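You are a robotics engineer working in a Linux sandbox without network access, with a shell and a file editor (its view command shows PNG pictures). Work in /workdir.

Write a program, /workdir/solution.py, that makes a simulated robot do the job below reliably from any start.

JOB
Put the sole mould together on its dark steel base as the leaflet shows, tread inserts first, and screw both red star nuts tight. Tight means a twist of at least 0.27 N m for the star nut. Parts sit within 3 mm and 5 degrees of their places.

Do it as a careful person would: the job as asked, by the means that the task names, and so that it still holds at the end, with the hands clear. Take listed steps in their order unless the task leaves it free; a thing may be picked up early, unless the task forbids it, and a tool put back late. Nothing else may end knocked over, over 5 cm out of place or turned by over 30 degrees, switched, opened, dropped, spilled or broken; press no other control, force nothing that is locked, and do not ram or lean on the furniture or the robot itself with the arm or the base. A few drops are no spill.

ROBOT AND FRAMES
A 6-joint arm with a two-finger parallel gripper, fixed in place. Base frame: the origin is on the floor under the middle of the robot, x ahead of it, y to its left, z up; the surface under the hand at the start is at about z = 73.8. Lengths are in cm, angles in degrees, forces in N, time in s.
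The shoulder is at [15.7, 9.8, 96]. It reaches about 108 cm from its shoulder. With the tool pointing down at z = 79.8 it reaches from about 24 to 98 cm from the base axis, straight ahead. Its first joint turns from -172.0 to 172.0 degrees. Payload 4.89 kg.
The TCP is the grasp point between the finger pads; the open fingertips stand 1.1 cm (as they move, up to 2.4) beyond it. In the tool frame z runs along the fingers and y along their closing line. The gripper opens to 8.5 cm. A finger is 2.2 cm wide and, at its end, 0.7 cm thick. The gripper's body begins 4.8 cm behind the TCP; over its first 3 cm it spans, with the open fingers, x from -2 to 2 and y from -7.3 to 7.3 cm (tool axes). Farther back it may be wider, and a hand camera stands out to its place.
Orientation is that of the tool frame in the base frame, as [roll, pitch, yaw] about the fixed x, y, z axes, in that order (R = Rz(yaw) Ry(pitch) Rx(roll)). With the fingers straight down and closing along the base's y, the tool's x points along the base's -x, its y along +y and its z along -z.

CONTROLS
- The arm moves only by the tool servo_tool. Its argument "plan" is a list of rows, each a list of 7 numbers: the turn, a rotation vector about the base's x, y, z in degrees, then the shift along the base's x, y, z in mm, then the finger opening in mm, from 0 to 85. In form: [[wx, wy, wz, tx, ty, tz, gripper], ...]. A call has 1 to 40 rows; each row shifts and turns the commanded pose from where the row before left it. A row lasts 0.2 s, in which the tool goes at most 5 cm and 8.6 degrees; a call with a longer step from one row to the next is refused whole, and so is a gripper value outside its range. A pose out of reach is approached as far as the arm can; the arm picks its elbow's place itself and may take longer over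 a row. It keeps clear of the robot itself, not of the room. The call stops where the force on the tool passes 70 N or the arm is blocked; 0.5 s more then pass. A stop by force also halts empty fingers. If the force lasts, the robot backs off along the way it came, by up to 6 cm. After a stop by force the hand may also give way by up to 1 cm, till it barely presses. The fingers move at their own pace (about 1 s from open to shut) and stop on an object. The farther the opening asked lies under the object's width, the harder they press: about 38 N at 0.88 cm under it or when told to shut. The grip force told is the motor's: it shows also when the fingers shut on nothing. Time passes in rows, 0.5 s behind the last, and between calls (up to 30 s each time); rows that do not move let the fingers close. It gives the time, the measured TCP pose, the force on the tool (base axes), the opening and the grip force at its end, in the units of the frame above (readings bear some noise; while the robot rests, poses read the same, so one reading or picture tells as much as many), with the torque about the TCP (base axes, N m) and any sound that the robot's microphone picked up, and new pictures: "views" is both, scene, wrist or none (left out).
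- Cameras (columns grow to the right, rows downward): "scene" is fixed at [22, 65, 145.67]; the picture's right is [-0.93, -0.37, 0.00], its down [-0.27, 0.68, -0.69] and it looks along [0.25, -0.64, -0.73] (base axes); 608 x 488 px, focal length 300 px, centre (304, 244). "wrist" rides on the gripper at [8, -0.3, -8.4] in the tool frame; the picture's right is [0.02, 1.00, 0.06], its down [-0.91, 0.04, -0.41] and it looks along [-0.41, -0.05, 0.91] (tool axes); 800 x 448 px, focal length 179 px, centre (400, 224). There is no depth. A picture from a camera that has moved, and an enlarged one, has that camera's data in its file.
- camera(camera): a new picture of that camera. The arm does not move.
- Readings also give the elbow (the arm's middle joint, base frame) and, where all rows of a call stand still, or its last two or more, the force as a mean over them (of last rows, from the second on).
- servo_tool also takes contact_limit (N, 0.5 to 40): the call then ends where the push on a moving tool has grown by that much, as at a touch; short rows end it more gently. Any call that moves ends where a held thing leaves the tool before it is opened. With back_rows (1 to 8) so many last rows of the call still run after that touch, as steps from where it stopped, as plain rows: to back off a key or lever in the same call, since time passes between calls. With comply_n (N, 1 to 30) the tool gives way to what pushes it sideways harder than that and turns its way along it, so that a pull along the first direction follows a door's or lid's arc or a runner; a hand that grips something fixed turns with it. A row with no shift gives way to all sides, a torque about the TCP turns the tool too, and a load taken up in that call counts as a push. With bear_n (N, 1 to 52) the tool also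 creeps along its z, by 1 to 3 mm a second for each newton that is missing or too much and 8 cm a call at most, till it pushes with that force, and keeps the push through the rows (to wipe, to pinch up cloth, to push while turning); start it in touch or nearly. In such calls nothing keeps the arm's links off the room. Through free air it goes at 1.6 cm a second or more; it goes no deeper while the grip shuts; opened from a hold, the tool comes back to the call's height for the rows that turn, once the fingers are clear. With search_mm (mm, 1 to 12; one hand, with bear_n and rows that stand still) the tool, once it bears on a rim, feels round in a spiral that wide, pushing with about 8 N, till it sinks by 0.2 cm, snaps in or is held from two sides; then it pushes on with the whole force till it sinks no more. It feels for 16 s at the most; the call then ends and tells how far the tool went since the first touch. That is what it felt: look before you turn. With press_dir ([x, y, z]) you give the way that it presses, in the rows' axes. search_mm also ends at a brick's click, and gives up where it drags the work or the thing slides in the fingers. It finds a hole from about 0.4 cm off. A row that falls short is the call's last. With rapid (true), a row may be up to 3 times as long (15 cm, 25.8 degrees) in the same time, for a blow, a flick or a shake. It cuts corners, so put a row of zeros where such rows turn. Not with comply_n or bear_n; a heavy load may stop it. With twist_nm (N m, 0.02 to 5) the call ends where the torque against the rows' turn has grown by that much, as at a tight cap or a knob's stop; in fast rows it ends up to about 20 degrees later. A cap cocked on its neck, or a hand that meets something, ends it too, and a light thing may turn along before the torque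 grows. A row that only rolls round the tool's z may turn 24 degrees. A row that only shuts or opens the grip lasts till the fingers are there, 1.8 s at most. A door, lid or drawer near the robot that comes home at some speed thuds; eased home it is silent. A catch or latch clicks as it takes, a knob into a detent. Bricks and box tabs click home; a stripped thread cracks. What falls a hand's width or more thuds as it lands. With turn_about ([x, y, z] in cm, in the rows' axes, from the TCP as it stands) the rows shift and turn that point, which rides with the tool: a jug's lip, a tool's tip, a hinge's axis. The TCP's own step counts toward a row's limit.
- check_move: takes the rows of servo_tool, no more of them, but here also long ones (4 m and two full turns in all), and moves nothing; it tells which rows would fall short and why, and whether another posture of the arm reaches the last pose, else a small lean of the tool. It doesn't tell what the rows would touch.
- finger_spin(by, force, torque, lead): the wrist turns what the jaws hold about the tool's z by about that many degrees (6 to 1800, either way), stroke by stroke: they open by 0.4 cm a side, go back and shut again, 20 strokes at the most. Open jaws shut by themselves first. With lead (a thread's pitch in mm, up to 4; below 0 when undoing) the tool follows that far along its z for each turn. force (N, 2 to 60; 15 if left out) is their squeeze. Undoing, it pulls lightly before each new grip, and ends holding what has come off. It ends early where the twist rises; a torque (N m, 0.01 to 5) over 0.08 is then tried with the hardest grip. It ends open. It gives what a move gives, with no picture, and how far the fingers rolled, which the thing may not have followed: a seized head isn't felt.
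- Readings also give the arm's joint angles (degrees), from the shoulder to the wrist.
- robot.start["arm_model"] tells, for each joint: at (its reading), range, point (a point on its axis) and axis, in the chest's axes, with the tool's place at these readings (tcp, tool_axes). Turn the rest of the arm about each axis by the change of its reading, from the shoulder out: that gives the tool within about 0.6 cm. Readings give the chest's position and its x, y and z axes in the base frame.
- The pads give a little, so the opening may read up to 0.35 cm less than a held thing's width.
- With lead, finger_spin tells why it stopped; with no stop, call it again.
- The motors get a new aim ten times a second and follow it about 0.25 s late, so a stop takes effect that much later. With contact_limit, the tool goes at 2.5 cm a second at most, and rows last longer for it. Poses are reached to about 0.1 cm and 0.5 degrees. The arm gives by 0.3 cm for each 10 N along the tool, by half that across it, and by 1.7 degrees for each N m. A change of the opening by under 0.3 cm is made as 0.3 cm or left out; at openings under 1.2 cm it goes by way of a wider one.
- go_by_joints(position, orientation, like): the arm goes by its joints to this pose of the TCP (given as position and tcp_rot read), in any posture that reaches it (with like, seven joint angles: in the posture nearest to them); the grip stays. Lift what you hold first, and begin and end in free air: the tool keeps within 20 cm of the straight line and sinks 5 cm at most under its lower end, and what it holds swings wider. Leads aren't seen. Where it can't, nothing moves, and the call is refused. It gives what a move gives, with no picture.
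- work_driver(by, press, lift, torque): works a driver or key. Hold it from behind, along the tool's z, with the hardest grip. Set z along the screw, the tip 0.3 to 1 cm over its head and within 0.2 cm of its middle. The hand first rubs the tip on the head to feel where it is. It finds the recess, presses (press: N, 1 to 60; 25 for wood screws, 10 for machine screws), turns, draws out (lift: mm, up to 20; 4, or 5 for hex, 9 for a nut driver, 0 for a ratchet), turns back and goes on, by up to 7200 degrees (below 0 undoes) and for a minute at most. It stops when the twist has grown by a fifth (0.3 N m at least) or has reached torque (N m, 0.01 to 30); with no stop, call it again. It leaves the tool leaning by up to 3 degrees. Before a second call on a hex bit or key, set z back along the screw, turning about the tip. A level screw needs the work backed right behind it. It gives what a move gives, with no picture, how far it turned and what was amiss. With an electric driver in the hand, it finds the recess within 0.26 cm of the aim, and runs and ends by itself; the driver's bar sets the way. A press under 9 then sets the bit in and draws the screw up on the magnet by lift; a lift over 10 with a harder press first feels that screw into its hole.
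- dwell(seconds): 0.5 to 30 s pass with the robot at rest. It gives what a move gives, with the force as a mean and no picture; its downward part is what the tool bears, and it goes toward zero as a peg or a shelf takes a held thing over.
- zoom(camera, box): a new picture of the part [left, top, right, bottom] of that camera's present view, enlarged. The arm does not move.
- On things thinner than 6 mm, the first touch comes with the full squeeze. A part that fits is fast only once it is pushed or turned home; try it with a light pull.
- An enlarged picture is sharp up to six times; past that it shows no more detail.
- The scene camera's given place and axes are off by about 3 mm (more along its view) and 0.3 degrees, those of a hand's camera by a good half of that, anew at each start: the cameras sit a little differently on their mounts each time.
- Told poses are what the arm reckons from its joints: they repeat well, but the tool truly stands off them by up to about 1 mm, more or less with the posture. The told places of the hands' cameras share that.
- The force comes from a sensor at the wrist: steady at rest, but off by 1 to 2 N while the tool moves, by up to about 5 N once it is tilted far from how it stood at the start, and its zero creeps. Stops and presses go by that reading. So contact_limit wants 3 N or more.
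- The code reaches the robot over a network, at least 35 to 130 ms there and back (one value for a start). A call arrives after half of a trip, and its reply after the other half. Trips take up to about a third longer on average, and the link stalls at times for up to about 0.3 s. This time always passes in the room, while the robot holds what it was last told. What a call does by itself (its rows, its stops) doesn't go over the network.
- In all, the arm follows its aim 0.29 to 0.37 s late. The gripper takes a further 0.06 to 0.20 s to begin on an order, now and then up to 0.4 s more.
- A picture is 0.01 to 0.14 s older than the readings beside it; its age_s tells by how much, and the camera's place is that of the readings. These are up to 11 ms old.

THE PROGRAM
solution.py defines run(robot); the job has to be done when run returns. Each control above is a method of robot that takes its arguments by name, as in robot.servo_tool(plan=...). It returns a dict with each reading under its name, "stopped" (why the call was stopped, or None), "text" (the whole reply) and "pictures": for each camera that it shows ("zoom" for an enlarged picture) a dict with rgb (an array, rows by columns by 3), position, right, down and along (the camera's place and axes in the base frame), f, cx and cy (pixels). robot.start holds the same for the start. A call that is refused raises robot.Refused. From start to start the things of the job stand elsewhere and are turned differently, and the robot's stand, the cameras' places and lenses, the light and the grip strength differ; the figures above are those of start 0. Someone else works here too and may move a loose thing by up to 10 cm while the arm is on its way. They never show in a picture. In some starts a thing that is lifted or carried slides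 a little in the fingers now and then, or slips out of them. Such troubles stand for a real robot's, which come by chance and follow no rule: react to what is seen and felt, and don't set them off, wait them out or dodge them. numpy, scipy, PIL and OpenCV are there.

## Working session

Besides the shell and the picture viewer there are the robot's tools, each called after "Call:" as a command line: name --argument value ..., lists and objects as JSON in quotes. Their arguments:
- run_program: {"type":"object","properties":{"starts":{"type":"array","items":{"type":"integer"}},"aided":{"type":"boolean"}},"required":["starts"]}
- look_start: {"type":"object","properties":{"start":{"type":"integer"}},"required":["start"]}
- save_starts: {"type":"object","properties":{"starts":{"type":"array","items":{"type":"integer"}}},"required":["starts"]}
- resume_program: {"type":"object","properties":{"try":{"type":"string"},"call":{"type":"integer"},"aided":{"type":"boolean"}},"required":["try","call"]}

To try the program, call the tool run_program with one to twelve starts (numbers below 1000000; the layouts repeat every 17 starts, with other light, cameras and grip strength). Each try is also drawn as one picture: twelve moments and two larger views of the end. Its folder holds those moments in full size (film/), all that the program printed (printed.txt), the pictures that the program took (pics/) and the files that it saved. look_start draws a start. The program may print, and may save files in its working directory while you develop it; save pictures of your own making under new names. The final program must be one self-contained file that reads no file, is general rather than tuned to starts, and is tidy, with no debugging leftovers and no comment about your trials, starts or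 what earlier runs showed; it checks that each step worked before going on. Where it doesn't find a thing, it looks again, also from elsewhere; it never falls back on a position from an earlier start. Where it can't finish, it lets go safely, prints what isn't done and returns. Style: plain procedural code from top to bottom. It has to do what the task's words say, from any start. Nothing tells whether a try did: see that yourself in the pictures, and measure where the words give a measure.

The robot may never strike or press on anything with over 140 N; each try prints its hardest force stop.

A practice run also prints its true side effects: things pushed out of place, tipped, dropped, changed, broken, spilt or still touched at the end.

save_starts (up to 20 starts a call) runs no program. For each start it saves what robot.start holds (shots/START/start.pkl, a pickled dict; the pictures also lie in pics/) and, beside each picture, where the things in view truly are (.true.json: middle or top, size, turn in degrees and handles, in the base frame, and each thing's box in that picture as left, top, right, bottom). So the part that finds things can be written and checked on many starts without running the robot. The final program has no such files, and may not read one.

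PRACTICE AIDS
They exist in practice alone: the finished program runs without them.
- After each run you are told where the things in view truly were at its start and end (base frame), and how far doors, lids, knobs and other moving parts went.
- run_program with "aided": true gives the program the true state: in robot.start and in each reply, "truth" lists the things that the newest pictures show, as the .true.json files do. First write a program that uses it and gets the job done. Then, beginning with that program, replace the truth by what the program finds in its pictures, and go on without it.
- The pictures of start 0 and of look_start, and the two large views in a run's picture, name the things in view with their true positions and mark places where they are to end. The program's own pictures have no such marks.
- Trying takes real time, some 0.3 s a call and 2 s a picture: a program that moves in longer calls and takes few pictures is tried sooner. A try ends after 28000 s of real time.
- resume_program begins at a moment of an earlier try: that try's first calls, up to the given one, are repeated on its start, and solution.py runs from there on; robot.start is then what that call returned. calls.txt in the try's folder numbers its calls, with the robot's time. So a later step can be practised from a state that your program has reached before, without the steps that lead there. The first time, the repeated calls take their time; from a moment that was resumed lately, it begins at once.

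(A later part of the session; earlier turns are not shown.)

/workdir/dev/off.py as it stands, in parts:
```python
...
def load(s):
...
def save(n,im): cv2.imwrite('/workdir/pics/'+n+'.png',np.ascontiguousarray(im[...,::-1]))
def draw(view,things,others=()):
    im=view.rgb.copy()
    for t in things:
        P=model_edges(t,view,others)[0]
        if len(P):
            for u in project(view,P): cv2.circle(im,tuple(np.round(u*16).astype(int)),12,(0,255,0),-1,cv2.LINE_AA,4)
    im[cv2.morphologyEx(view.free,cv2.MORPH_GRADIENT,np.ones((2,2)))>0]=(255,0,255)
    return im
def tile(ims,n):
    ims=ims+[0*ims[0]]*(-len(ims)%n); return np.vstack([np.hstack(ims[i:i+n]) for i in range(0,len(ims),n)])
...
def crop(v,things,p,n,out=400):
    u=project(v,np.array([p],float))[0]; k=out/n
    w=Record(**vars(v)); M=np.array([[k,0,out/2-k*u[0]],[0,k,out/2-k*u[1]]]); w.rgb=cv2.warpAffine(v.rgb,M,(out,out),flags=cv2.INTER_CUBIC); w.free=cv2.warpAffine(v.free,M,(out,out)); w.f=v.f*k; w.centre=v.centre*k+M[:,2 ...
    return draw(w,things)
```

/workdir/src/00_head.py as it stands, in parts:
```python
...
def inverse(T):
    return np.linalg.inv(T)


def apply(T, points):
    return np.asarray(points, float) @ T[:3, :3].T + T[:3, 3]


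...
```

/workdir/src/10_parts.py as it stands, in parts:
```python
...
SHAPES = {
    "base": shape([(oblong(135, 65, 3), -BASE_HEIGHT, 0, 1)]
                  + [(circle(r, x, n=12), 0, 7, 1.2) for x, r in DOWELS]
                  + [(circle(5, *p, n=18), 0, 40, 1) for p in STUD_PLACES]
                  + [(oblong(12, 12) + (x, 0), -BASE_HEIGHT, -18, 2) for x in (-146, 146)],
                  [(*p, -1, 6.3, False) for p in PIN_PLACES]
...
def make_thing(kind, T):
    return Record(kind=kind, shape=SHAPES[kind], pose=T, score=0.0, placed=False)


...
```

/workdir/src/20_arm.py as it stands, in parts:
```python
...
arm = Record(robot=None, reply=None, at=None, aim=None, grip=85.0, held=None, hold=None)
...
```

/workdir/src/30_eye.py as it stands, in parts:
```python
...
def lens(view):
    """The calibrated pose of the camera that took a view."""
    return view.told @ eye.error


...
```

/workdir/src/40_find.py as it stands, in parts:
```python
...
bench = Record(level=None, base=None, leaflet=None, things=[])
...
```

```bash
cd /workdir && cat src/40_find.py src/50_plan.py
```

```text
# ---------------------------------------------------------------- finding things

bench = Record(level=None, base=None, leaflet=None, things=[])
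BENCH_LOW, BENCH_HIGH = np.array([200, -760]), np.array([1120, 760])
MAP_CORNER, MAP_SIZE = np.array([-200, -1000]), np.array([1500, 2000])
LOOSE_KINDS = [kind for kind in SHAPES if kind not in ("base", "leaflet")]
SURE = 0.42    # the least score of a thing that counts as seen


def relief(things):
    """A map of heights, 1 mm a cell, of the base, the leaflet and these things."""
    slabs = []
    for thing in [bench.base, *things]:
        for tier in thing.shape.tiers:
            points = apply(thing.pose, tier.points)
            outline = apply(thing.pose, at_height(tier.outline, tier.high))[:, :2]
            if abs(thing.pose[2, 2]) < 0.99:
                outline = cv2.convexHull(points[:, :2].astype(np.float32))[:, 0]
            slabs.append((points[:, 2].max(), outline))
    for y in range(10, 301, 10):
        strip = apply(bench.leaflet.pose, at_height(oblong(212, 30) + (0, y + 15), 0))
        slabs.append((apply(bench.leaflet.pose, [0, y, 0])[2], strip[:, :2]))
    heights = np.full(MAP_SIZE[::-1], bench.level, np.float32)
    for top, outline in sorted(slabs, key=lambda slab: slab[0]):
        cv2.fillPoly(heights, [((outline - MAP_CORNER) * 8).astype(np.int32)], float(top), shift=3)
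    return heights


def ground_at(heights, points):
    cells = np.clip(points[:, :2] - MAP_CORNER + 0.5, 0, MAP_SIZE - 1).astype(int)
    return heights[cells[:, 1], cells[:, 0]]


def floor_of(thing):
    """How high above the table the thing's lowest point is."""
    return apply(thing.pose, thing.shape.points)[:, 2].min() - bench.level


def lying(kind, rest):
    """The pose of a thing that lies at this pitch on the level 0, centred on the origin."""
    T = pose(pitch=rest) @ pose(*-SHAPES[kind].middle)
    return raised(T, -apply(T, SHAPES[kind].points)[:, 2].min())


def pattern(kind, rest):
    """The height, points and directions of the edges that a lying thing shows from above."""
    form, T = SHAPES[kind], lying(kind, rest)
    if rest % 180:
        level = apply(T, form.middle)[2]
        outlines = [cv2.convexHull(apply(T, tier.points)[:, :2].astype(np.float32))[:, 0]
                    for tier in form.tiers]
    else:
        face = form.body.low if rest else form.body.high
        level = apply(T, [0, 0, face])[2]
        outlines = [form.body.outline] + [circle(r, x, y) for x, y, z, r, through in form.rings
                                          if through or abs(z - face) < 1.5]
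        outlines = [apply(T, at_height(outline, face))[:, :2] for outline in outlines]
    weights = np.sqrt([length(np.ptp(outline, axis=0)) for outline in outlines])
    edges = [resample(outline, int(n)) for outline, n in zip(outlines, 63 * weights / weights.sum())]
    return level, np.vstack([p for p, _ in edges]), np.vstack([t for _, t in edges])


def face_points(thing):
    """Points on the upper face of the thing's body, a little way in from its rim."""
    body = thing.shape.body
    height = (body.low + body.high + thing.pose[2, 2] * (body.high - body.low)) / 2
    return apply(thing.pose, at_height(body.rim + 3 * body.along[:, ::-1] * (-1, 1), height))


def best_views(views, thing, least=0.3):
    """The one or two views that show the thing best."""
    points = face_points(thing)
    shown = [(in_view(view, points).mean(), view) for view in views]
    shown.sort(key=lambda s: length(lens(s[1])[:3, 3] - points[0]) / (s[0] + 0.01))
    return [view for share, view in shown if share >= least][:2]


def has_colour(thing, view):
    points = face_points(thing)
    points = points[in_view(view, points)]
    return len(points) > 0 and coloured(sample(view.rgb, project(view, points)), thing.shape.colour).mean() > 0.4


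def neighbours(thing):
    """The other things that might hide some of this one."""
    gaps = [(length(centre(t) - centre(thing)), t) for t in [bench.base, *bench.things] if t.score >= SURE]
    return [t for gap, t in gaps
            if gap < t.shape.radius + thing.shape.radius + 20 and (t.kind != thing.kind or gap > 12)]


def refit(thing, views):
    """The loose thing, fitted anew to the views; its score is 0 if its colour is wrong."""
    if not any(has_colour(thing, view) for view in views):
        return put(thing, thing.pose, score=0.0)
    flat = abs(floor_of(thing)) < 2.5 or thing.kind == "guide pin"
    return fit(thing, views, RESTING if flat else LOOSE, neighbours(thing))


def guesses_by_edges(kind, scan, floors):
    form = SHAPES[kind]
    ground = relief([t for t in bench.things if t.score >= SURE and t.shape.radius > form.radius])
    guesses = []
    for rest, floor in product(form.rests, floors):
        level, points, directions = pattern(kind, rest)
        level = 2 * round((level + floor) / 2)
        if level not in scan.plans:
            scan.plans[level] = make_plan(scan.views, bench.level + level, scan.low, scan.high)
        yaws = np.arange(0, 360 if rest % 180 else form.period or 1, min(10, 90 / length(points).max()))
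        for x, y, yaw, share in match(scan.plans[level], points, directions, yaws, form.colour):
            guess = make_thing(kind, pose(x, y, bench.level + floor, yaw) @ lying(kind, rest))
            under = np.percentile(ground_at(ground, face_points(guess)), 75 if floor else 25)
            if abs(under - bench.level - floor) < 6.5:
                guesses.append((share, guess.pose))
    return sorted(guesses, key=lambda guess: -guess[0])[:6 + 4 * form.count]


def guesses_by_blue(scan):
    """The ways in which a vent pin could lie at each small blue patch."""
    size = tuple((scan.high - scan.low).astype(int).tolist())
    ground = cv2.dilate(relief([t for t in bench.things if t.shape.radius > 10]), np.ones((11, 11)))
    spots = []
    for view in scan.views:
        blue = coloured(cv2.GaussianBlur(view.rgb, (0, 0), 1.5), "blue") * view.free
        blue = (top_view(view, blue, bench.level + 14, scan.low, size) > 127).astype(np.uint8)
        for area, (x, y) in zip(*cv2.connectedComponentsWithStats(blue)[2:]):
            if 50 < area[4] < 500 and cv2.getRectSubPix(blue, (70, 70), (x, y)).sum() < 800:
                spot = np.r_[scan.low + (x, y), bench.level + 14]
                spots.append((spot, lens(view)[:3, 3] - spot))
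    spots.sort(key=lambda s: length(s[1]))
    attitudes = [(0, 0), (180, 0)] + [(90, yaw) for yaw in range(0, 360, 30)]
    guesses = []
    for i, (spot, ray) in enumerate(spots):
        if all(length(spot - other) > 12 for other, _ in spots[:i]):
            top = ground_at(ground, spot[None])[0] - bench.level
            ways = [(0, *a) for a in attitudes]
            if top > 5:
                ways += [(top - 8, 0, 0)] + [(top, *a) for a in attitudes]
            for floor, rest, yaw in ways:
                T = pose(0, 0, bench.level + floor, yaw) @ lying("vent pin", rest)
                rise = centre(make_thing("vent pin", T))[2] - spot[2]
                guesses.append((1, pose(*(spot + ray * rise / ray[2])[:2]) @ T))
    return guesses


def candidates(kind, scan, floors):
    """What looks like this kind of thing, lying at one of these heights; the best first."""
    if kind == "vent pin":
        guesses = guesses_by_blue(scan)
    else:
        guesses = guesses_by_edges(kind, scan, floors)
    if kind == "guide pin":
        guesses = [(share - 0.2, T) for share, T in guesses]
        guesses += [(1, rack.pose @ pose(x, 0, 4)) for rack in things_of("rack") for x in RACK_SLOTS]
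    found = []
    for share, T in guesses:
        thing = make_thing(kind, T)
        thing = refit(thing, best_views(scan.views, thing))
        behind = apply(pose(roll=60) @ inverse(bench.leaflet.pose), centre(thing))[1] > 190
        strayed = max(0, abs(thing.pose[2, 3] - T[2, 3]) - 1.5)
        merit = share + thing.score - 0.05 * strayed - 0.3 * behind - 0.08 * (tilt_of(T) > 1)
        if thing.score >= SURE and merit > 1.38:
            found.append((merit, thing))
    return [thing for _, thing in sorted(found, key=lambda f: -f[0])]


def things_of(kind):
    return [thing for thing in bench.things if thing.kind == kind and thing.score >= SURE]


def review(views, low, high):
    """Check the known things against new views, and search these for the missing ones."""
    for thing in bench.things:
        best = best_views(views, thing, 0.8)
        if best and not thing.placed:
            again = refit(thing, best)
            thing.score = again.score
            thing.pose = again.pose if again.score >= SURE else thing.pose
    scan = Record(views=views, low=low, high=high, plans={})
    for floors, kind in product(([0], [12, 24, 36, 46]), LOOSE_KINDS):
        count = SHAPES[kind].count
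        if len(things_of(kind)) == count:
            continue
        for new in candidates(kind, scan, floors):
            gaps = [length((centre(new) - centre(t))[:2]) for t in bench.things
                    if t.score >= SURE and t.shape.radius < 1.5 * new.shape.radius]
            if len(things_of(kind)) < count and min(gaps, default=np.inf) > min(25, new.shape.radius + 5):
                lost = [t for t in bench.things if t.kind == kind and t.score < SURE]
                if lost:
                    old = min(lost, key=lambda t: length(centre(t) - centre(new)))
                    old.pose, old.score = new.pose, new.score
                else:
                    bench.things.append(new)


def find_leaflet(views):
    """The leaflet: its lower edge behind the base is found first, then its sides."""
    low = bench.base.pose[:2, 3] + (110, -122)
    plan = make_plan(views, bench.level + 5, low, low + (150, 244))
    line = np.c_[np.linspace(-120, 120, 63), np.zeros(63)]
    edges = match(plan, line, np.tile((1, 0), (63, 1)), np.arange(-110, -70, 0.3))[:40]
    edges = [e for i, e in enumerate(edges) if all(abs(e[0] - other[0]) > 5 for other in edges[:i])]
    guesses = [pose(x, y, bench.level + 5, yaw, roll=60) @ pose(along)
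               for x, y, yaw, _ in edges for along in range(-140, 141, 8)]
    fits = [fit(make_thing("leaflet", T), views, (9, 9, 0.01, 0.01, 0.01, 5), span=7) for T in guesses]
    return max(fits, key=lambda leaflet: leaflet.score, default=None)


def mask_leaflet(view):
    board = apply(bench.leaflet.pose, at_height(resample(oblong(213, 153) + (0, 150), 400)[0], 0))
    board = board[apply(inverse(lens(view)), board)[:, 2] > 10]
    if len(board) > 2:
        cv2.fillConvexPoly(view.free, cv2.convexHull(project(view, board).astype(np.int32)), 0)
    return view


# ---------------------------------------------------------------- planning

def handling(depth, floor, drop, face, places=((0, 0, 90, 0),)):
    """How a part is handled.

    It slides by depth into its seat, where the fingers have room down to floor (in its
    own z), and may be let go up to drop above it. It is gripped within the heights face,
    at one of the places (x, y, heading of the closing line, cost).
    """
    return Record(depth=depth, floor=floor, drop=drop, face=face, places=places)


HANDLING = {
    "heel insert": handling(7, 0, 2, (0, 9), [(-48, 0, 90, 0), (-54, 0, 0, 3)]),
    "waist insert": handling(7, 0, 2, (0, 9), [(4, 15.5, 0, 0), (4, -15.5, 0, 0), (-3, 0, 90, 3)]),
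    "toe insert": handling(7, 0, 2, (0, 9), [(48, 0, 90, 0), (58, 0, 0, 3)]),
    "size slug": handling(9, 9, 5, (0, 13)),
    "guide pin": handling(18, 18, 5, (30, 48)),
    "orange wall": handling(32, 9, 6, (0, 14), [(-15, 40, 90, 0), (-45, 40, 90, 5), (40, 40, 90, 5)]),
    "green wall": handling(32, 9, 6, (0, 14), [(-4, -40, 90, 0), (-45, -40, 90, 5), (27, -40, 90, 3)]),
    "top plate": handling(26, 8, 1, (8, 24), [(0, 0, 90, 0), (0, 0, 0, 3)]),
    "vent pin": handling(8, 8, 4.5, (8, 19)),
    "sprue bush": handling(22, 22, 10, (22, 32)),
    "collar": handling(18, 0, 5, (0, 9)),
    "star nut": handling(9, 0, 1, (9, 21), [(0, 0, 0, 0), (0, 0, 90, 4)]),
}
LEANS = (0, -10, 10, -20, 20, -30, 30, -37, 37, -45, 45, -53, 53)


def box_points(boxes, step):
    points = []
    for box in boxes:
        grid = corners([np.linspace(a, b, int((b - a) / step) + 2) for a, b in box])
        points.append(grid[((grid == grid.min(0)) | (grid == grid.max(0))).any(1)])
    return np.vstack(points)


HAND = box_points([((-20, 20), (-73, 73), (-78, -48)), ((-40, 40), (-45, 45), (-150, -68)),
                   ((30, 112), (-32, 32), (-122, -70)), ((-72, -38), (-35, 35), (-130, -73)),
                   ((-45, 45), (-45, 45), (-290, -130))], 20)
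KNUCKLE = box_points([[(-45, 45)] * 3], 25)


@lru_cache
def finger_points(width):
    boxes = finger_boxes(width)
    return np.vstack([box_points(boxes[::4], 4), box_points(boxes, 9)])


def arm_points(T):
    """Points on the hand, without its fingers, and on the wrist."""
    return np.vstack([apply(T, HAND)] + [KNUCKLE + p for p in np.linspace(*forearm_end(T), 3)])


def obstacles(*without):
    """The relief without some things, widened by a tight, a safe and a wide margin."""
    heights = relief([t for t in bench.things if not any(t is w for w in without)])
    discs = [cv2.getStructuringElement(cv2.MORPH_ELLIPSE, (n, n)) for n in (3, 9, 25)]
    tight, safe, wide = (cv2.dilate(heights, disc) for disc in discs)
    return Record(tight=tight, safe=safe, wide=wide)


def headroom(heights, points):
    return (points[:, 2] - ground_at(heights, points)).min()


def stance(T, width, room):
    """The cost of gripping or letting go at a tool pose, and how far each finger may open."""
    twist = abs(wrap(heading(T[:, 1]) - 90 - first_joint(T)))
    lean = 180 - tilt_of(T)
    if (lean < 55 and twist < 160 - lean and reachable(T) and reachable(raised(T, 30))
            and headroom(room.wide, arm_points(T)) > 3):
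        for gap, heights, cost in ((6, room.safe, 0), (3, room.safe, 1), (3, room.tight, 3),
                                   (1.6, room.tight, 6)):
            openings = round(width), min(85, round(width + 2 * gap))
            if all(headroom(heights, apply(T, finger_points(w))) > 0 for w in openings):
                return cost + twist / 120 + lean / 10, gap
    return np.inf, 0


def pad_place(frame, turned, bottom, how, ending):
    """Where the fingertips best stand to grip along the z axis of a frame.

    They stay above the height bottom. ending is the frame's pose once the part is put
    down, over a floor at 0. Gives the cost, the tips' middle, and the fall at the end.
    """
    line = apply(frame, np.arange(how.face[0] + 0.5, how.face[1])[:, None] * UP)
    tips = line.mean(0) + apply(turned, corners([range(-16, 17, 2), [0], range(-14, 13)]))
    on_pad = (line - tips[:, None]) @ turned[:3, :3]
    covered = ((abs(on_pad[..., 0]) < 11) & (on_pad[..., 2] < 0)).sum(1)
    ends = tips[:, None] + np.outer((-11, 11), turned[:3, 0])
    drop = np.maximum(0, 1 - apply(ending @ inverse(frame), ends)[..., 2].min(1))
    cost = 30 / (covered + 0.1) + 0.3 * drop + 0.05 * length(tips - line.mean(0))
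    cost[(covered < 4) | (drop > how.drop) | (ends[..., 2].min(1) < bottom + 1.1)] = np.inf
    return cost.min(), tips[cost.argmin()], drop[cost.argmin()]


def grips(part, ending, how):
    """The ways to grip a part that is to be put down at the pose ending; the cheapest first."""
    form = part.shape
    tier = next(t for t in form.tiers if t.low <= np.mean(how.face) <= t.high)
    bottom = bench.level + floor_of(part)
    ways = []
    for spin, (x, y, line, cost) in product(range(0, 360, form.period or 15), how.places):
        start, place = part.pose @ pose(yaw=spin), pose(x, y, 0, line - 90)
        rim = apply(inverse(place), tier.points)
        across = rim[abs(rim[:, 0]) <= 11, 1]
        width = np.ptp(across)
        place = place @ pose(y=across.min() + width / 2)
        frame = start @ place
        if abs(frame[2, 1]) > 0.14 or abs((ending @ place)[2, 1]) > 0.14:
            continue
        for side, lean in product((-90, 90), LEANS):
            yaw = heading(frame[:, 1]) + side
            turned = tool(0, 0, 0, yaw, lean)
            if tilt_of(ending @ inverse(start) @ turned) < 125:
                continue
            pad_cost, tip, drop = pad_place(frame, turned, bottom, how, ending @ place)
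            rolls = (0, -5, 5, -10, 10) if form.period else (0,)
            for roll, lift in product(rolls, (0, 2) if pad_cost < 5 else (0,)):
                z = lift + (width / 2 + 11) * np.sin(np.radians(abs(roll)))
                square, T = (tool(*tip + z * UP, yaw, lean, r) @ pose(z=-fingertip(width)) for r in (0, roll))
                ways.append(Record(cost=cost + pad_cost + lift + abs(roll) + abs(lean) / 10, pick=T,
                                   start=start, hold=inverse(square) @ start, width=width,
                                   drop=max(0, drop - lift * (tilt_of(start) < 45))))
    return sorted((way for way in ways if way.cost < np.inf), key=lambda way: way.cost)


def plan_move(part, target, *without):
    """The cheapest way to take the part to one of the target's poses, or None."""
    room = obstacles(part, *without)
    ending = raised(target.poses[0], -target.floor)
    best = Record(cost=np.inf)
    endings = {}
    for way in grips(part, ending, target.how):
        if way.cost >= best.cost:
            break
        if target.screwed and tilt_of(way.hold) < 177:
            continue
        pick_cost, way.gap = stance(way.pick, way.width, room)
        way.cost += pick_cost
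        if way.cost < best.cost:
            key = tuple(way.hold.round(1).flat)
            if key not in endings:
                tools = [raised(goal @ inverse(way.hold), way.drop) for goal in target.poses]
                endings[key] = min((*stance(T, way.width, room), i) for i, T in enumerate(tools))
            end_cost, way.end_gap, i = endings[key]
            way.cost, way.goal = way.cost + end_cost, target.poses[i]
            best = min(best, way, key=lambda w: w.cost)
    return best if best.cost < np.inf else None


def seat_target(kind, seat):
    period, how = SHAPES[kind].period, HANDLING[kind]
    return Record(poses=[seat @ pose(yaw=yaw) for yaw in range(0, 360, period or 15)],
                  floor=seat[2, 3] + how.floor, how=how, screwed=kind == "star nut")


def table_target(part, rest, keep_from=None):
    """The freest place on the table near the base, for the part lying at this pitch."""
    free = (relief(bench.things) < bench.level + 1).astype(np.uint8)
    spots = apply(bench.base.pose, corners([range(-340, 341, 20), range(-200, 61, 20), [0]]))
    space = np.minimum(ground_at(cv2.distanceTransform(free, cv2.DIST_L2, 5), spots), part.shape.radius + 70)
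    x, y, _ = spots[np.argmax(space - 0.15 * abs(length((spots - SHOULDER)[:, :2]) - 560))]
    poses = [pose(x, y, bench.level, yaw) @ lying(part.kind, rest) for yaw in range(0, 360, 15)]
    how = Record(**{**vars(HANDLING[part.kind]), "depth": 0, "drop": 3})
    return Record(poses=poses, floor=bench.level, how=how, screwed=False)


def route(goal):
    """Poses that lead from the present one to the goal, over and round the obstacles."""
    room = obstacles(arm.held)
    fingers = np.vstack([finger_points(round(w)) for w in (opening(), arm.grip)])
    if arm.held:
        fingers = np.vstack([fingers, apply(arm.hold, arm.held.shape.points)])
    routes = []
    for back in (0, 60, 120, 200):
        front = bench.leaflet.pose[0, 3] - back
        stops = [pose(min(0, front - T[0, 3])) @ T for T in (arm.aim, goal) if back]
        stops = [arm.aim, *stops, goal]
        height = bench.level
        for A, B in zip(stops, stops[1:]):
            for T in between(A, B, 15):
                low = apply(T, fingers)
                spare = min(headroom(room.wide, low) - 12, headroom(room.wide, arm_points(T)) - 5,
                            low[:, 2].min() - bench.level - 42)
                height = max(height, T[2, 3] - spare)
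        stops = [within_reach(raised(T, max(0, height - T[2, 3]))) for T in stops]
        routes.append((height + 0.3 * back, stops + [goal]))
    return min(routes, key=lambda r: r[0])[1]
```

```bash
cd /workdir && cat src/60_look.py src/70_act.py src/80_run.py; cat build.py; cat dev/debug.py
```

```text
# ---------------------------------------------------------------- looking around

def travel(goal):
    if not move(*route(goal), step=32 if arm.held else 48, rest=3):
        raise Trouble("the arm was stopped on its way: " + arm.reply["stopped"])
    if length((arm.at - arm.aim)[:3, 3]) > 1.2:
        arm.aim = arm.at.copy()


def look_at(point, radius):
    """A view of what lies within this radius of a point, and the corners of that patch."""
    view = mask_leaflet(look(point + at_height(circle(radius), 0)))
    return view, point[:2] - radius, point[:2] + radius


def find_base():
    """Find the base, and calibrate the camera on it from all sides."""
    _, points, directions = pattern("base", 0)
    for x, y in ((620, 0), (620, -180), (620, 180), (480, 0), (740, 0)):
        move(tool(x, y, 1070), rest=3)
        middle = np.array([x, y, 762])
        views = [look(middle + at_height(oblong(150, 300), 0))]
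        guesses = []
        for z in range(748, 777, 7):
            plan = make_plan(views, z, middle[:2] - (220, 380), middle[:2] + (220, 380))
            guesses += [(share, pose(u, v, z, yaw))
                        for u, v, yaw, share in match(plan, points, directions, np.arange(0, 360, 0.8))[:1]]
        share, T = max(guesses, key=lambda guess: guess[0], default=(0, None))
        if share > 0.85:
            break
    else:
        raise Trouble("the base was not found")
    base = fit(make_thing("base", T), views, (5, 5, 10, 0.01, 0.01, 5))
    for yaw, lean in ((120, 0), (40, 0), (0, -20), (0, 20), (-60, 0), (-150, 0)):
        x, y, z = base.pose[:3, 3]
        move(tool(x, y, z + 150, first_joint(tool(x, y, z)) + yaw + 12, lean) @ pose(-25), rest=3)
        views.append(look(apply(base.pose, base.shape.points)))
    for span in (4, 1.5):
        base = fit(base, views, (9, 9, 10, 0.01, 0.01, 5), span=span, calibrate=True)
    if base.score < 0.5:
        raise Trouble("the camera could not be calibrated on the base")
    bench.base, bench.level = base, base.pose[2, 3] - BASE_HEIGHT
    print('base', base.score, base.pose[:3, 3], heading(base.pose[:, 0]), eye.error[:3, 3], turn_between(np.eye(4), eye.error))  #DBG


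def survey(shift=0):
    """Look over the whole table; shift moves the places from which it is seen."""
    views = []
    for bearing, radius in ((44, 470), (42, 770), (15, 770), (-15, 770), (-42, 770), (-44, 470), (0, 470)):
        radial = pose(*SHOULDER[:2], bench.level, bearing + 7 * shift) @ pose(radius + 35 * abs(shift))
        station = within_reach(radial @ tool(0, 0, 335, 0, -8))
        if bench.leaflet:
            travel(station)
        else:
            move(raised(arm.aim, station[2, 3] - arm.aim[2, 3]), station, step=48, rest=3)
        for ahead in (-60, 150):
            views.append(look(apply(radial, at_height(circle(1, n=4) * (125, 290) + (ahead, 0), 0))))
    bench.leaflet = bench.leaflet or find_leaflet(views[4:8])
    if not bench.leaflet:
        raise Trouble("the leaflet, which the arm must keep clear of, was not found")
    review([mask_leaflet(view) for view in views], BENCH_LOW, BENCH_HIGH)
    dump_world(views)  #DBG


def look_from_two_sides(point, radius, height, turn=0):
    """Two views of a patch round a point, from this height, and the patch's corners."""
    views = []
    bearing = heading(point - SHOULDER)
    for side in (-1, 1):
        spot = pose(*point, bearing) @ pose(50) @ pose(yaw=turn) @ pose(0, side * 0.45 * height, height)
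        station = within_reach(tool(*spot[:3, 3], bearing))
        points = np.vstack([apply(station, finger_points(85)), arm_points(station)])
        station = within_reach(raised(station, max(0, 25 - headroom(obstacles().wide, points))))
        travel(station)
        if arm.grip < 85:
            set_grip(85)
        view, low, high = look_at(point, radius)
        views.append(view)
    return views, low, high


def examine(part):
    """Look closely at how a small part lies."""
    views, low, high = look_from_two_sides(centre(part), part.shape.radius + 30, 110)
    scan = Record(views=views, low=low, high=high, plans={})
    found = candidates(part.kind, scan, {0, max(0, round(floor_of(part)))})
    print('  examine', [(round(f.score, 2), round(tilt_of(f.pose)), round(floor_of(f), 1)) for f in found[:6]]); shot('examine', views, found[:1])  #DBG
    part.score = 0.0
    if not found:
        raise Trouble("it is no longer where it was")
    part.pose, part.score = found[0].pose, found[0].score


def locate(kind, seat):
    """The loose part of this kind that is nearest to its seat; looks for it if none is known."""
    for search in range(6):
        loose = [t for t in things_of(kind) if not t.placed]
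        if loose:
            return min(loose, key=lambda t: length(centre(t) - seat[:3, 3]))
        if search < 2:
            for lost in [t for t in bench.things if t.kind == kind and not t.placed]:
                review(*look_from_two_sides(np.r_[centre(lost)[:2], bench.level],
                                            lost.shape.radius + 115, 230, 60 * search))
        elif search < 5:
            survey((1, -1, 0)[search - 2])
    raise Trouble("it was not found")


# ---------------------------------------------------------------- handling parts

def pick(part, way):
    """Take the part in the planned way and lift it clear."""
    width = min(85, way.width + 2 * way.gap)
    travel(within_reach(raised(way.pick, 60)))
    set_grip(max(width, 50))
    before = put(part, part.pose)
    view, low, high = look_at(centre(part), part.shape.radius + 35)
    review([view], low, high)
    shift = centre(part) - centre(before)
    print('  close look', round(part.score, 2), shift, turn_between(before.pose, part.pose)); shot('pick', [view], [part])  #DBG
    moved = length(apply(part.pose, part.shape.points) - apply(before.pose, part.shape.points)).max()
    if part.score < SURE or moved > 4:
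        raise Trouble("it is no longer where it was")
    change = part.pose @ inverse(before.pose) if part.shape.period else pose(*shift)
    goal = change @ way.pick
    set_grip(width)
    settle(raised(goal, 22), 0.6)
    if not move(raised(arm.aim, -22), step=4, contact_limit=6) and arm.at[2, 3] > goal[2, 3] + 2:
        part.score = 0.0
        raise Trouble("the fingers met something on the way down")
    print('  at pick', (inverse(goal) @ arm.at)[:3, 3], turn_between(goal, arm.at), arm.reply['contact_force'])  #DBG
    set_grip(way.width - 10)
    print('  gripped', round(opening(), 1), 'of', round(way.width, 1), arm.reply['grip_force'], arm.reply['contact_force'])  #DBG
    if abs(opening() - way.width + 1) > 4.5:
        part.score = 0.0
        set_grip(width)
        raise Trouble("the fingers did not close on it")
    arm.held, arm.hold = part, pose(*(inverse(arm.at) @ goal)[:3, 3] * (1, 0, 1)) @ way.hold
    if not move(raised(arm.aim, 30), step=6):
        raise Trouble("it could not be lifted")
    print('  lifted', round(opening(), 1), arm.reply['contact_force'], arm.reply['ft_torque'])  #DBG


def check_hold():
    """See how the held part sits between the fingers."""
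    part = put(arm.held, arm.at @ arm.hold)
    points = apply(part.pose, part.shape.points)
    view = look(points + 8 * unit(points - centre(part)))
    stray = (3, 0.5, 2, 0.5, 10, 3 if part.shape.period else 0.5)
    best = fit(part, [view], stray, frame=arm.at)
    if best.score < 0.6:
        tips = arm.at @ pose(z=fingertip(opening()) - 4)
        for x, z, pitch in product((-4, 0, 4), (-3, 0, 3, 6), (-30, -15, -6, 0, 6, 15, 30)):
            guess = put(part, tips @ pose(x, 0, z, 0, pitch) @ inverse(tips) @ part.pose)
            guess = fit(guess, [view], stray, frame=arm.at)
            guess.score -= 0.1
            best = max(best, guess, key=lambda thing: thing.score)
    print('  hold', round(best.score, 2), (centre(best) - centre(part)) @ arm.at[:3, :3], turn_between(part.pose, best.pose) @ arm.at[:3, :3], round(opening(), 1)); shot('hold', [view], [best])  #DBG
    if best.score < 0.3:
        raise Trouble("it is not seen between the fingers")
    arm.hold = inverse(arm.at) @ best.pose


def tool_for(goal):
    """The tool pose that puts the held part at the goal."""
    if not arm.held.shape.period:
        goal = goal @ pose(yaw=turn_between(goal, arm.at @ arm.hold) @ goal[:3, 2])
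    return goal @ inverse(arm.hold)


def insert(way, target):
    """Lower the held part into its seat, or onto the table."""
    depth = target.how.depth
    travel(raised(way.goal @ inverse(arm.hold), depth + 15))
    for attempt in range(4):
        check_hold()
        goal = tool_for(way.goal)
        settle(raised(goal, depth + 2.5), 0.3)
        print('  over', (arm.at - goal)[:3, 3], turn_between(goal, arm.at), arm.reply['contact_force'], arm.reply['time'])  #DBG
        move(raised(arm.aim, -4), raised(arm.aim, way.drop - depth - 3), step=2, contact_limit=10)
        left = arm.at[2, 3] - goal[2, 3]
        print('  down', (arm.at - goal)[:3, 3], 'drop', round(way.drop, 1), arm.reply['contact_force'], arm.reply['ft_torque'], str(arm.reply['stopped'])[:20], arm.reply['time'])  #DBG
        if left > way.drop + 1.5:
            bear(10, search_mm=2)
            print('  search', (arm.at - goal)[:3, 3], arm.reply['contact_force'], arm.reply['ft_torque'], arm.reply['stopped'], arm.reply['time'], extra())  #DBG
            move(raised(arm.aim, goal[2, 3] + way.drop - 0.5 - arm.at[2, 3]), step=2, contact_limit=10)
            left = arm.at[2, 3] - goal[2, 3]
        if left < way.drop + 1.5 or target.screwed:
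            return
        move(raised(arm.aim, depth + 10 - left), step=6, rest=3)
    raise Trouble("it does not go into its seat")


def let_go(gap):
    part = arm.held
    part.pose, arm.held = arm.at @ arm.hold, None
    set_grip(opening() + 2 * gap + 1)
    move(raised(arm.aim, 10), within_reach(raised(arm.aim, 50)), step=20, rest=3)


def tighten():
    for _ in range(6):
        z = arm.at[2, 3]
        reply = note(arm.robot.finger_spin(by=1800, force=15, torque=0.45, lead=1.5))
        print('  spin', arm.at[2, 3] - z, reply['time'], reply['stopped'], opening(), reply['ft_torque'], list(reply), extra())  #DBG
        arm.aim, arm.grip = arm.at.copy(), opening()
        if reply["stopped"]:
            return


def carry(part, target, way):
    """Take the part to its target, and see where it has come to lie."""
    print(part.kind, 't', arm.reply['time'], 'calls', CALLS[0], 'at', centre(part), 'tilt', round(tilt_of(part.pose)), 'cost', round(way.cost, 1), 'pick', coordinates(way.pick), 'gaps', way.gap, way.end_gap, 'put', coordinates(way.goal @ inverse(way.hold)))  #DBG
    pick(part, way)
    insert(way, target)
    if target.screwed:
        tighten()
    let_go(min(3, way.end_gap))
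    expected = put(part, way.goal)
    view, _, _ = look_at(centre(expected), part.shape.radius + 15)
    seen = fit(expected, [view], (0.5, 0.5, 3, 3, 3, 3), neighbours(expected))
    print('  after', round(seen.score, 2), centre(seen) - centre(expected), turn_between(expected.pose, seen.pose)); shot('after', [view], [seen])  #DBG
    part.pose, part.score = seen.pose, seen.score


def is_seated(part, seat):
    points = part.shape.points if part.shape.period > 60 else part.shape.points * UP
    errors = [length(apply(part.pose, points) - apply(goal, points)).max()
              for goal in seat_target(part.kind, seat).poses]
    return part.score >= SURE and min(errors) < 2.5


def install(kind, seat):
    """Get a part of this kind into its seat."""
    for attempt in range(3):
        try:
            part = locate(kind, seat)
            if kind == "vent pin":
                examine(part)
            if not is_seated(part, seat):
                for target in [seat_target(kind, seat)] + [table_target(part, rest) for rest in part.shape.rests]:
                    way = plan_move(part, target)
                    if way:
                        carry(part, target, way)
                        break
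                else:
                    raise Trouble("there is no room to grip it")
            if is_seated(part, seat):
                part.pose, part.placed = seat, True
                return
        except Trouble as trouble:
            print(f"{kind}: {trouble}")
            if arm.held:
                raise
    raise Trouble("it could not be put in its seat")


# ---------------------------------------------------------------- the job

# The leaflet's steps: each part, and its place on the base.
STEPS = ([(kind, (0, 0, 0)) for kind in ("waist insert", "heel insert", "toe insert")]
         + [("size slug", (4, 0, 0))]
         + [("guide pin", (*p, -18)) for p in PIN_PLACES]
         + [("orange wall", (0, 0, 0)), ("green wall", (0, 0, 0)), ("top plate", (0, 0, 14))]
         + [("vent pin", (*p, 14)) for p in VENT_PLACES]
         + [("sprue bush", (0, 0, 16))]
         + [("collar", (*p, 22)) for p in STUD_PLACES]
         + [("star nut", (*p, 31)) for p in STUD_PLACES])


def run(robot):
    arm.robot = robot
    note(robot.start)
    arm.aim, arm.grip, arm.held = arm.at.copy(), 85.0, None
    done = resume(robot)  #DBG
    try:
        if not done:  #DBG
            picture = robot.start["pictures"]["wrist"]
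            eye.mount, eye.error = inverse(arm.at) @ camera_pose(picture), np.eye(4)
            eye.f, eye.size = picture["f"], np.array(picture["rgb"].shape[1::-1])
            bench.leaflet, bench.things = None, []
            find_base()
            survey()
        for kind, place in STEPS[done:]:
            checkpoint(done)  #DBG
            install(kind, bench.base.pose @ pose(*place))
            done += 1
        print("The mould is assembled and both star nuts are tight.")
    except (Trouble, robot.Refused) as trouble:
        print(f"Stopped: {trouble}. Not done: " + ", ".join(kind for kind, _ in STEPS[done:]))
    finish()  #DBG
"""build.py            debug build;  build.py final  clean build;  build.py RUN STEP  resume build"""
import sys,glob,pickle,base64
s=''.join(open(f).read() for f in sorted(glob.glob('/workdir/src/*.py')))
if sys.argv[1:]==['final']: s=''.join(l for l in s.splitlines(True) if '#DBG' not in l)
else:
    s+=open('/workdir/dev/debug.py').read()
    if len(sys.argv)>2:
        b=open(glob.glob(f'/workdir/runs/{sys.argv[1]}/state{sys.argv[2]}.pkl')[0],'rb').read(); s+='STATE=%r\n'%base64.b64encode(b); print('call',pickle.loads(b)['calls'])
open('/workdir/solution.py','w').write(s); compile(s,'solution.py','exec')


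import pickle, time, os
np.set_printoptions(suppress=True, precision=2, linewidth=200)
CALLS=[0]; SHOTS=[0]; T0=[time.time(), time.process_time()]
class Counted:
    def __init__(s, r): s.r=r
    def __getattr__(s, n):
        f=getattr(s.r,n)
        if n in('start','Refused'): return f
        def g(**k):
            CALLS[0]+=1; r=f(**k)
            for line in r['text'].split('\n'):
                if 'sound' in line or 'thud' in line: print('   !!',CALLS[0],line[:200])
            if r.get('stopped') and 'contact_limit' not in k and n=='servo_tool': print('   !! stopped',CALLS[0],r['stopped'])
            return r
        return g
def resume(robot):
    arm.robot=Counted(robot)
    if 'STATE' not in globals(): return 0
    import base64
    st=pickle.loads(base64.b64decode(STATE)); vars(eye).update(st['eye']); arm.aim,arm.grip=st['arm']; CALLS[0]=st['calls']
    mk=lambda d: Record(**d,shape=SHAPES[d['kind']])
    bench.level=st['level']; bench.base,bench.leaflet,*bench.things=map(mk,st['things'])
    return st['done']
def checkpoint(done):
    pickle.dump(dict(done=done,eye=vars(eye),arm=(arm.aim,arm.grip),calls=CALLS[0],level=bench.level,
        things=[{k:v for k,v in vars(t).items() if k!='shape'} for t in [bench.base,bench.leaflet,*bench.things]]),open('state%d.pkl'%done,'wb'))
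    print('== step',done,'calls',CALLS[0],'real %.0f cpu %.0f'%(time.time()-T0[0],time.process_time()-T0[1]))
def extra():
    return [l for l in arm.reply['text'].split('\n') if l.split(':')[0] not in ('time','position','tcp_rot','contact_force','mean force','ft_torque','gripper_width','grip_force','joint angles','elbow','chest position','chest axes',"joints allow a turn about the tool's z of")]
def pack(view):
    d=dict(vars(view)); d['rgb']=cv2.imencode('.png',view.rgb)[1]; d['free']=cv2.imencode('.png',view.free)[1]; return d
def dump_world(views):
    pickle.dump([pack(v) for v in views],open('survey%d.pkl'%CALLS[0],'wb'))
    print('world',len(bench.things),'leaflet %.2f'%bench.leaflet.score,'missing',[k for k in LOOSE_KINDS if len(things_of(k))<SHAPES[k].count],'odd',[(t.kind,round(tilt_of(t.pose)),round(floor_of(t))) for t in bench.things if tilt_of(t.pose)>3 or abs(floor_of(t))>2.5 and t.kind!='guide pin'],'min score %.2f'%min(t.score for t in bench.things))
def shot(name,views,things):
    for view in views:
        im=view.rgb.copy()
        for t in things:
            P=model_edges(t,view,[] if name=='hold' else neighbours(t))[0]
            if len(P):
                for u in project(view,P): cv2.circle(im,tuple(np.round(u*16).astype(int).tolist()),16,(0,255,0),-1,cv2.LINE_AA,4)
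        im[cv2.morphologyEx(view.free,cv2.MORPH_GRADIENT,np.ones((2,2)))>0]=(255,0,255)
        n='d%03d_%s_%s'%(SHOTS[0],name,things[0].kind.replace(' ','') if things else 'none'); SHOTS[0]+=1
        cv2.putText(im,n,(8,22),0,.7,(255,255,0),2); cv2.imwrite(n+'.jpg',im[...,::-1])
        d=dict(vars(view)); d['rgb']=cv2.imencode('.png',view.rgb)[1]; d['free']=cv2.imencode('.png',view.free)[1]
        pickle.dump(dict(view=d,things=[(t.kind,t.pose) for t in things],error=eye.error,hold=arm.hold,width=opening()),open(n+'.pkl','wb'))
def finish():
    print('END calls',CALLS[0],'real %.0f cpu %.0f'%(time.time()-T0[0],time.process_time()-T0[1]))
```

```bash
cd /workdir && cat dev/off.py dev/ed.py dev/t8.py dev/t4.py; ls runs/013_start12 | head -80; tail -30 runs/013_start12/printed.txt
```

```text
import glob,pickle,time,sys,os
os.environ['OPENBLAS_NUM_THREADS']='1'
for f in sorted(glob.glob('/workdir/src/*.py')): exec(compile(open(f).read(),f,'exec'))
exec(open('/workdir/dev/debug.py').read())
np.set_printoptions(suppress=True,precision=2,linewidth=170)
NAMES={'toe tread insert':'toe insert','waist tread insert':'waist insert','heel tread insert':'heel insert','copper size slug':'size slug','green dotted mould wall':'green wall','orange dotted mould wall':'orange wall','mould top plate':'top plate','clamp collar':'collar','mould leaflet':'leaflet'}
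def load(s):
    L=pickle.load(open(glob.glob(f'/workdir/runs/00[89]_start{s}/log.pkl')[0],'rb')); V={}; T=[]; eye.error=np.eye(4)
    for v in L:
        for t in v['truth'] or []:
            t['kind']=NAMES.get(t['name'],t['name']); t['c']=np.array(t['centre'])*10
            if not any(u['kind']==t['kind'] and length(u['c']-t['c'])<10 for u in T): T.append(t)
        if 'rgb' in v:
            arm.at=v['at']; arm.reply={'gripper_width':v['width']/10}; V.setdefault(v['name'],[]).append(make_view(v))
    return V,T
def save(n,im): cv2.imwrite('/workdir/pics/'+n+'.png',np.ascontiguousarray(im[...,::-1]))
def draw(view,things,others=()):
    im=view.rgb.copy()
    for t in things:
        P=model_edges(t,view,others)[0]
        if len(P):
            for u in project(view,P): cv2.circle(im,tuple(np.round(u*16).astype(int)),12,(0,255,0),-1,cv2.LINE_AA,4)
    im[cv2.morphologyEx(view.free,cv2.MORPH_GRADIENT,np.ones((2,2)))>0]=(255,0,255)
    return im
def tile(ims,n):
    ims=ims+[0*ims[0]]*(-len(ims)%n); return np.vstack([np.hstack(ims[i:i+n]) for i in range(0,len(ims),n)])
def setup(s):
    V,T=load(s); B,eye.error=pickle.load(open('/workdir/dev/bases.pkl','rb'))[s]
    return V,T,put(make_thing('base',B),B,score=1)
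import json
def truth(s):
    V,T=load(s)
    for f in glob.glob(f'/workdir/shots/{s}/pics/*.true.json')+glob.glob(f'/workdir/shots/{s+17}/pics/*.true.json')+glob.glob(f'/workdir/shots/{s+34}/pics/*.true.json'):
        for t in json.load(open(f))['things']:
            t['kind']=NAMES.get(t['name'],t['name']); t['c']=np.array(t['centre'])*10
            if not any(u['kind']==t['kind'] and length((u['c']-t['c'])[:2])<35 for u in T): t['far']=1; T.append(t)
    return T
def world(s):
    V,T,b=setup(s); bench.base=b; bench.level=b.pose[2,3]-24
    th,L=pickle.load(open('/workdir/dev/world%s.pkl'%'ab'[s>8],'rb'))[s]; bench.leaflet=make_thing('leaflet',L)
    bench.things=[put(make_thing(k,p),p,score=sc) for k,p,sc in th]
    return [mask_leaflet(v) for v in V['survey']]
def crop(v,things,p,n,out=400):
    u=project(v,np.array([p],float))[0]; k=out/n
    w=Record(**vars(v)); M=np.array([[k,0,out/2-k*u[0]],[0,k,out/2-k*u[1]]]); w.rgb=cv2.warpAffine(v.rgb,M,(out,out),flags=cv2.INTER_CUBIC); w.free=cv2.warpAffine(v.free,M,(out,out)); w.f=v.f*k; w.centre=v.centre*k+M[:,2]
    return draw(w,things)
import glob
def rep(a,b,n=1):
    hits=[f for f in sorted(glob.glob('/workdir/src/*.py')) if a in open(f).read()]
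    assert len(hits)>=1,('not found',a)
    assert n==0 or sum(open(f).read().count(a) for f in hits)==n,('count',a)
    for f in hits:
        s=open(f).read(); open(f,'w').write(s.replace(a,b))
def fn(name,text):
    import re
    for f in sorted(glob.glob('/workdir/src/*.py')):
        s=open(f).read(); m=re.search(r'^def %s\(.*?(?=^\S|\Z)'%name,s,re.S|re.M)
        if m:
            tail='\n\n' if m.end()==len(s) else '\n\n\n'
            open(f,'w').write(s[:m.start()]+(text.strip('\n')+tail if text else '')+s[m.end():]); return
    raise Exception('no '+name)
from off import *
for s in map(int,sys.argv[1:]):
    world(s); t0=time.time(); out=[]
    for kind,place in STEPS:
        seat=bench.base.pose@pose(*place); part=locate(kind,seat)
        for n in range(4):
            for i,target in enumerate([seat_target(kind, seat)] + [table_target(part, rest) for rest in part.shape.rests]):
                way=plan_move(part,target)
                if way: break
            if not way: out.append(f'{kind}: NONE'); break
            c=coordinates(way.pick); e=coordinates(way.goal@inverse(way.hold))
            if i or abs(c[4:]).max()>1 or way.gap<3 or way.end_gap<3: out.append(f'{kind}:{i} lean {c[4]:.0f}/{c[5]:.0f}>{e[4]:.0f} gap {way.gap}/{way.end_gap} drop {way.drop:.1f}')
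            part.pose=way.goal
            if i==0: break
        part.pose,part.placed=seat,True
    print(s,round(time.time()-t0),'; '.join(out))
from off import *
R={}; TT=pickle.load(open('/workdir/dev/truth.pkl','rb'))
for s in map(int,sys.argv[2:]):
    V,T,b=setup(s); bench.base=b; bench.level=b.pose[2,3]-24; W=V['survey']; t0=time.time(); bench.things=[]
    bench.leaflet=l=find_leaflet(W[4:8])
    print(s,'leaflet',round(l.score,2),(l.pose@pose(roll=-60)@pose(0,96.5))[:2,3],round(heading(l.pose[:,0]),1),round(time.time()-t0,1),end=' ')
    for v in W: mask_leaflet(v)
    review(W,BENCH_LOW,BENCH_HIGH)
    print('  time',round(time.time()-t0,1),len(bench.things),'missing',[k for k in LOOSE_KINDS if len(things_of(k))<SHAPES[k].count])
    for t in TT[s]:
        c=[(length(apply(x.pose,(x.shape.points.min(0)+x.shape.points.max(0))/2)-t['c']),x) for x in bench.things if x.kind==t['kind']]
        if c:
            d,x=min(c,key=lambda a:a[0])
            if d>3 or abs(tilt_of(x.pose)-t['tilt'])>5: print('    ',t['kind'],t['c'],t['tilt'],'d',round(d,1),'tilt',round(tilt_of(x.pose)),'score',round(x.score,2),centre(x),t.get('far'))
    R[s]=[(t.kind,t.pose,t.score) for t in bench.things],l.pose
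pickle.dump(R,open('/workdir/dev/world%s.pkl'%sys.argv[1],'wb'))
calls.txt
d000_pick_waistinsert.jpg
d000_pick_waistinsert.pkl
d001_hold_waistinsert.jpg
d001_hold_waistinsert.pkl
d002_after_waistinsert.jpg
d002_after_waistinsert.pkl
d003_pick_heelinsert.jpg
d003_pick_heelinsert.pkl
d004_hold_heelinsert.jpg
d004_hold_heelinsert.pkl
d005_after_heelinsert.jpg
d005_after_heelinsert.pkl
d006_pick_toeinsert.jpg
d006_pick_toeinsert.pkl
d007_hold_toeinsert.jpg
d007_hold_toeinsert.pkl
d008_after_toeinsert.jpg
d008_after_toeinsert.pkl
d009_pick_sizeslug.jpg
d009_pick_sizeslug.pkl
d010_hold_sizeslug.jpg
d010_hold_sizeslug.pkl
d011_after_sizeslug.jpg
d011_after_sizeslug.pkl
d012_pick_guidepin.jpg
d012_pick_guidepin.pkl
d013_hold_guidepin.jpg
d013_hold_guidepin.pkl
d014_after_guidepin.jpg
d014_after_guidepin.pkl
d015_pick_guidepin.jpg
d015_pick_guidepin.pkl
d016_hold_guidepin.jpg
d016_hold_guidepin.pkl
d017_after_guidepin.jpg
d017_after_guidepin.pkl
d018_pick_guidepin.jpg
d018_pick_guidepin.pkl
d019_hold_guidepin.jpg
d019_hold_guidepin.pkl
d020_after_guidepin.jpg
d020_after_guidepin.pkl
d021_pick_guidepin.jpg
d021_pick_guidepin.pkl
d022_hold_guidepin.jpg
d022_hold_guidepin.pkl
d023_after_guidepin.jpg
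d023_after_guidepin.pkl
d024_pick_orangewall.jpg
d024_pick_orangewall.pkl
d025_hold_orangewall.jpg
d025_hold_orangewall.pkl
d026_after_orangewall.jpg
d026_after_orangewall.pkl
d027_pick_orangewall.jpg
d027_pick_orangewall.pkl
d028_hold_orangewall.jpg
d028_hold_orangewall.pkl
d029_after_orangewall.jpg
d029_after_orangewall.pkl
d030_pick_orangewall.jpg
d030_pick_orangewall.pkl
d031_hold_orangewall.jpg
d031_hold_orangewall.pkl
d032_after_orangewall.jpg
d032_after_orangewall.pkl
film
film.png
pics
printed.txt
solution.py
state0.pkl
state1.pkl
state2.pkl
state3.pkl
state4.pkl
state5.pkl
state6.pkl
state7.pkl
== step 8 calls 186 real 227 cpu 26
orange wall t 309.3 calls 186 at [ 670.76 -433.28  737.24] tilt 0 cost 6.1 pick [ 678.43 -423.24  758.12 -116.31   -0.      0.  ] gaps 6 6 put [703.62 -72.7  781.99 -96.39  -0.    -0.  ]
  close look 0.88 [-0.82  0.03  0.09] [ 0.   -0.   -0.01]
  at pick [ 0.27 -0.14 -0.09] [-0.4  -0.13 -0.38] [-0.1, -0.3, 0.0]
  gripped 33.6 of 32.5 51.5 [-0.4, 0.1, 0.2]
  lifted 33.6 [-0.2, 0.3, -3.3] [-0.04, -0.07, -0.01]
  hold 0.85 [ 0.61 -0.14 -0.52] [-0.02  0.32 -0.1 ] 33.6
  over [ 0.44 -0.15 34.41] [ 0.18 -0.34 -0.31] [-0.3, 0.2, -2.8] 333.7
  down [ 0.14 -0.35  5.21] drop 5.0 [-0.3, -0.2, -2.6] [0.06, -0.06, 0.03] None 337.7
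  after 0.86 [0.16 0.11 2.33] [ 0.95 -0.1   0.  ]
orange wall t 341.0 calls 207 at [699.99 -84.65 763.45] tilt 1 cost 8.4 pick [703.78 -72.6  786.53 -96.39  -0.     0.  ] gaps 6 6 put [703.66 -72.33 783.99 -96.39  -0.95   0.  ]
  close look 0.83 [-0.06 -0.4   0.04] [ 0.06 -0.3  -0.05]
  at pick [ 0.4  -0.25 -0.1 ] [ 0.06 -0.42 -0.26] [0.5, -0.2, 0.5]
  gripped 33.6 of 32.5 52.1 [0.2, 0.0, 0.6]
  lifted 33.6 [0.0, 0.2, -3.7] [0.0, -0.03, -0.01]
  hold 0.84 [ 0.   -0.39  1.65] [-0.01 -0.9  -0.15] 33.6
  over [-0.29 -0.24 34.86] [-0.3  -0.48 -0.16] [-0.1, -0.2, -3.0] 361.1
  down [0.21 0.16 2.76] drop 3.2 [0.0, 0.1, -2.4] [0.03, -0.02, 0.01] None 365.3
  after 0.85 [ 0.06 -0.06  2.03] [ 0.83 -0.18 -0.15]
orange wall t 368.9 calls 229 at [699.9  -84.82 763.15] tilt 1 cost 8.3 pick [703.71 -72.78 786.21 -96.54  -0.     0.  ] gaps 6 6 put [703.69 -72.37 783.99 -96.39  -0.85  -0.09]
  close look 0.8 [ 0.03 -0.07  0.08] [ 0.13 -0.18 -0.06]
  at pick [-0.75  0.41 -0.07] [ 0.07  0.16 -0.11] [0.1, -0.1, 0.4]
  gripped 33.6 of 32.5 51.7 [0.0, -0.1, 1.2]
  lifted 33.6 [-0.2, 0.6, -3.5] [-0.06, -0.05, -0.02]
  hold 0.82 [ 0.15 -0.45  1.52] [-0.02 -0.88  0.03] 33.6
  over [-0.01  0.07 34.03] [0.09 0.19 0.16] [-0.3, -0.1, -2.7] 388.6
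  down [ 0.19 -0.13  2.03] drop 3.2 [0.1, 0.1, -3.0] [0.0, -0.01, 0.02] None 392.9
  after 0.84 [0.15 0.04 2.43] [ 0.93 -0.18  0.06]
Stopped: it could not be put in its seat. Not done: orange wall, green wall, top plate, vent pin, vent pin, sprue bush, collar, collar, star nut, star nut
END calls 251 real 291 cpu 27
```

View /workdir/start0/pics/000_scene.png

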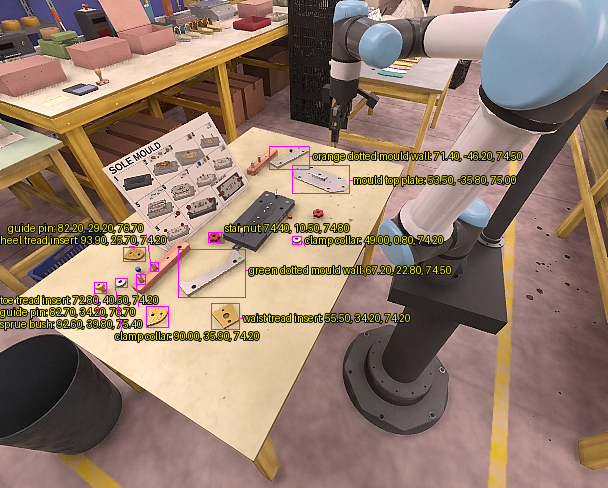

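```bash
cd /workdir/dev && cat >> off.py <<'E'
def unpack(d):
    d=dict(d); d['rgb']=cv2.imdecode(d['rgb'],1); d['free']=cv2.imdecode(d['free'],0); return Record(**d)
def state(run,step):
    st=pickle.load(open(f'/workdir/runs/{run}/state{step}.pkl','rb')); vars(eye).update(st['eye']); arm.aim,arm.grip=st['arm']; arm.at=arm.aim.copy(); arm.reply={'gripper_width':arm.grip/10}
    mk=lambda d: Record(**d,shape=SHAPES[d['kind']]); bench.level=st['level']; bench.base,bench.leaflet,*bench.things=map(mk,st['things'])
def getshot(run,n):
    d=pickle.load(open(glob.glob(f'/workdir/runs/{run}/d{n:03d}*.pkl')[0],'rb')); return unpack(d['view']),[make_thing(k,p) for k,p in d['things']],d
E
cat > t10.py <<'E'
from off import *
state('013_start12',8)
v,th,d=getshot('013_start12',26)
w=make_thing('orange wall',bench.base.pose)
ims=[crop(v,[w],apply(w.pose,p),90) for p in [(-70,50,10),(-10,50,10),(-10,24,10),(70,50,10),(90,5,10),(-90,5,10)]]
save('a',np.vstack([tile(ims,3),np.pad(draw(v,[w]),((0,0),(0,400),(0,0)))]))
print(apply(inverse(w.pose),lens(v)[:3,3]))
E
python t10.py
```

```text
[-89.72  32.44 162.52]
```

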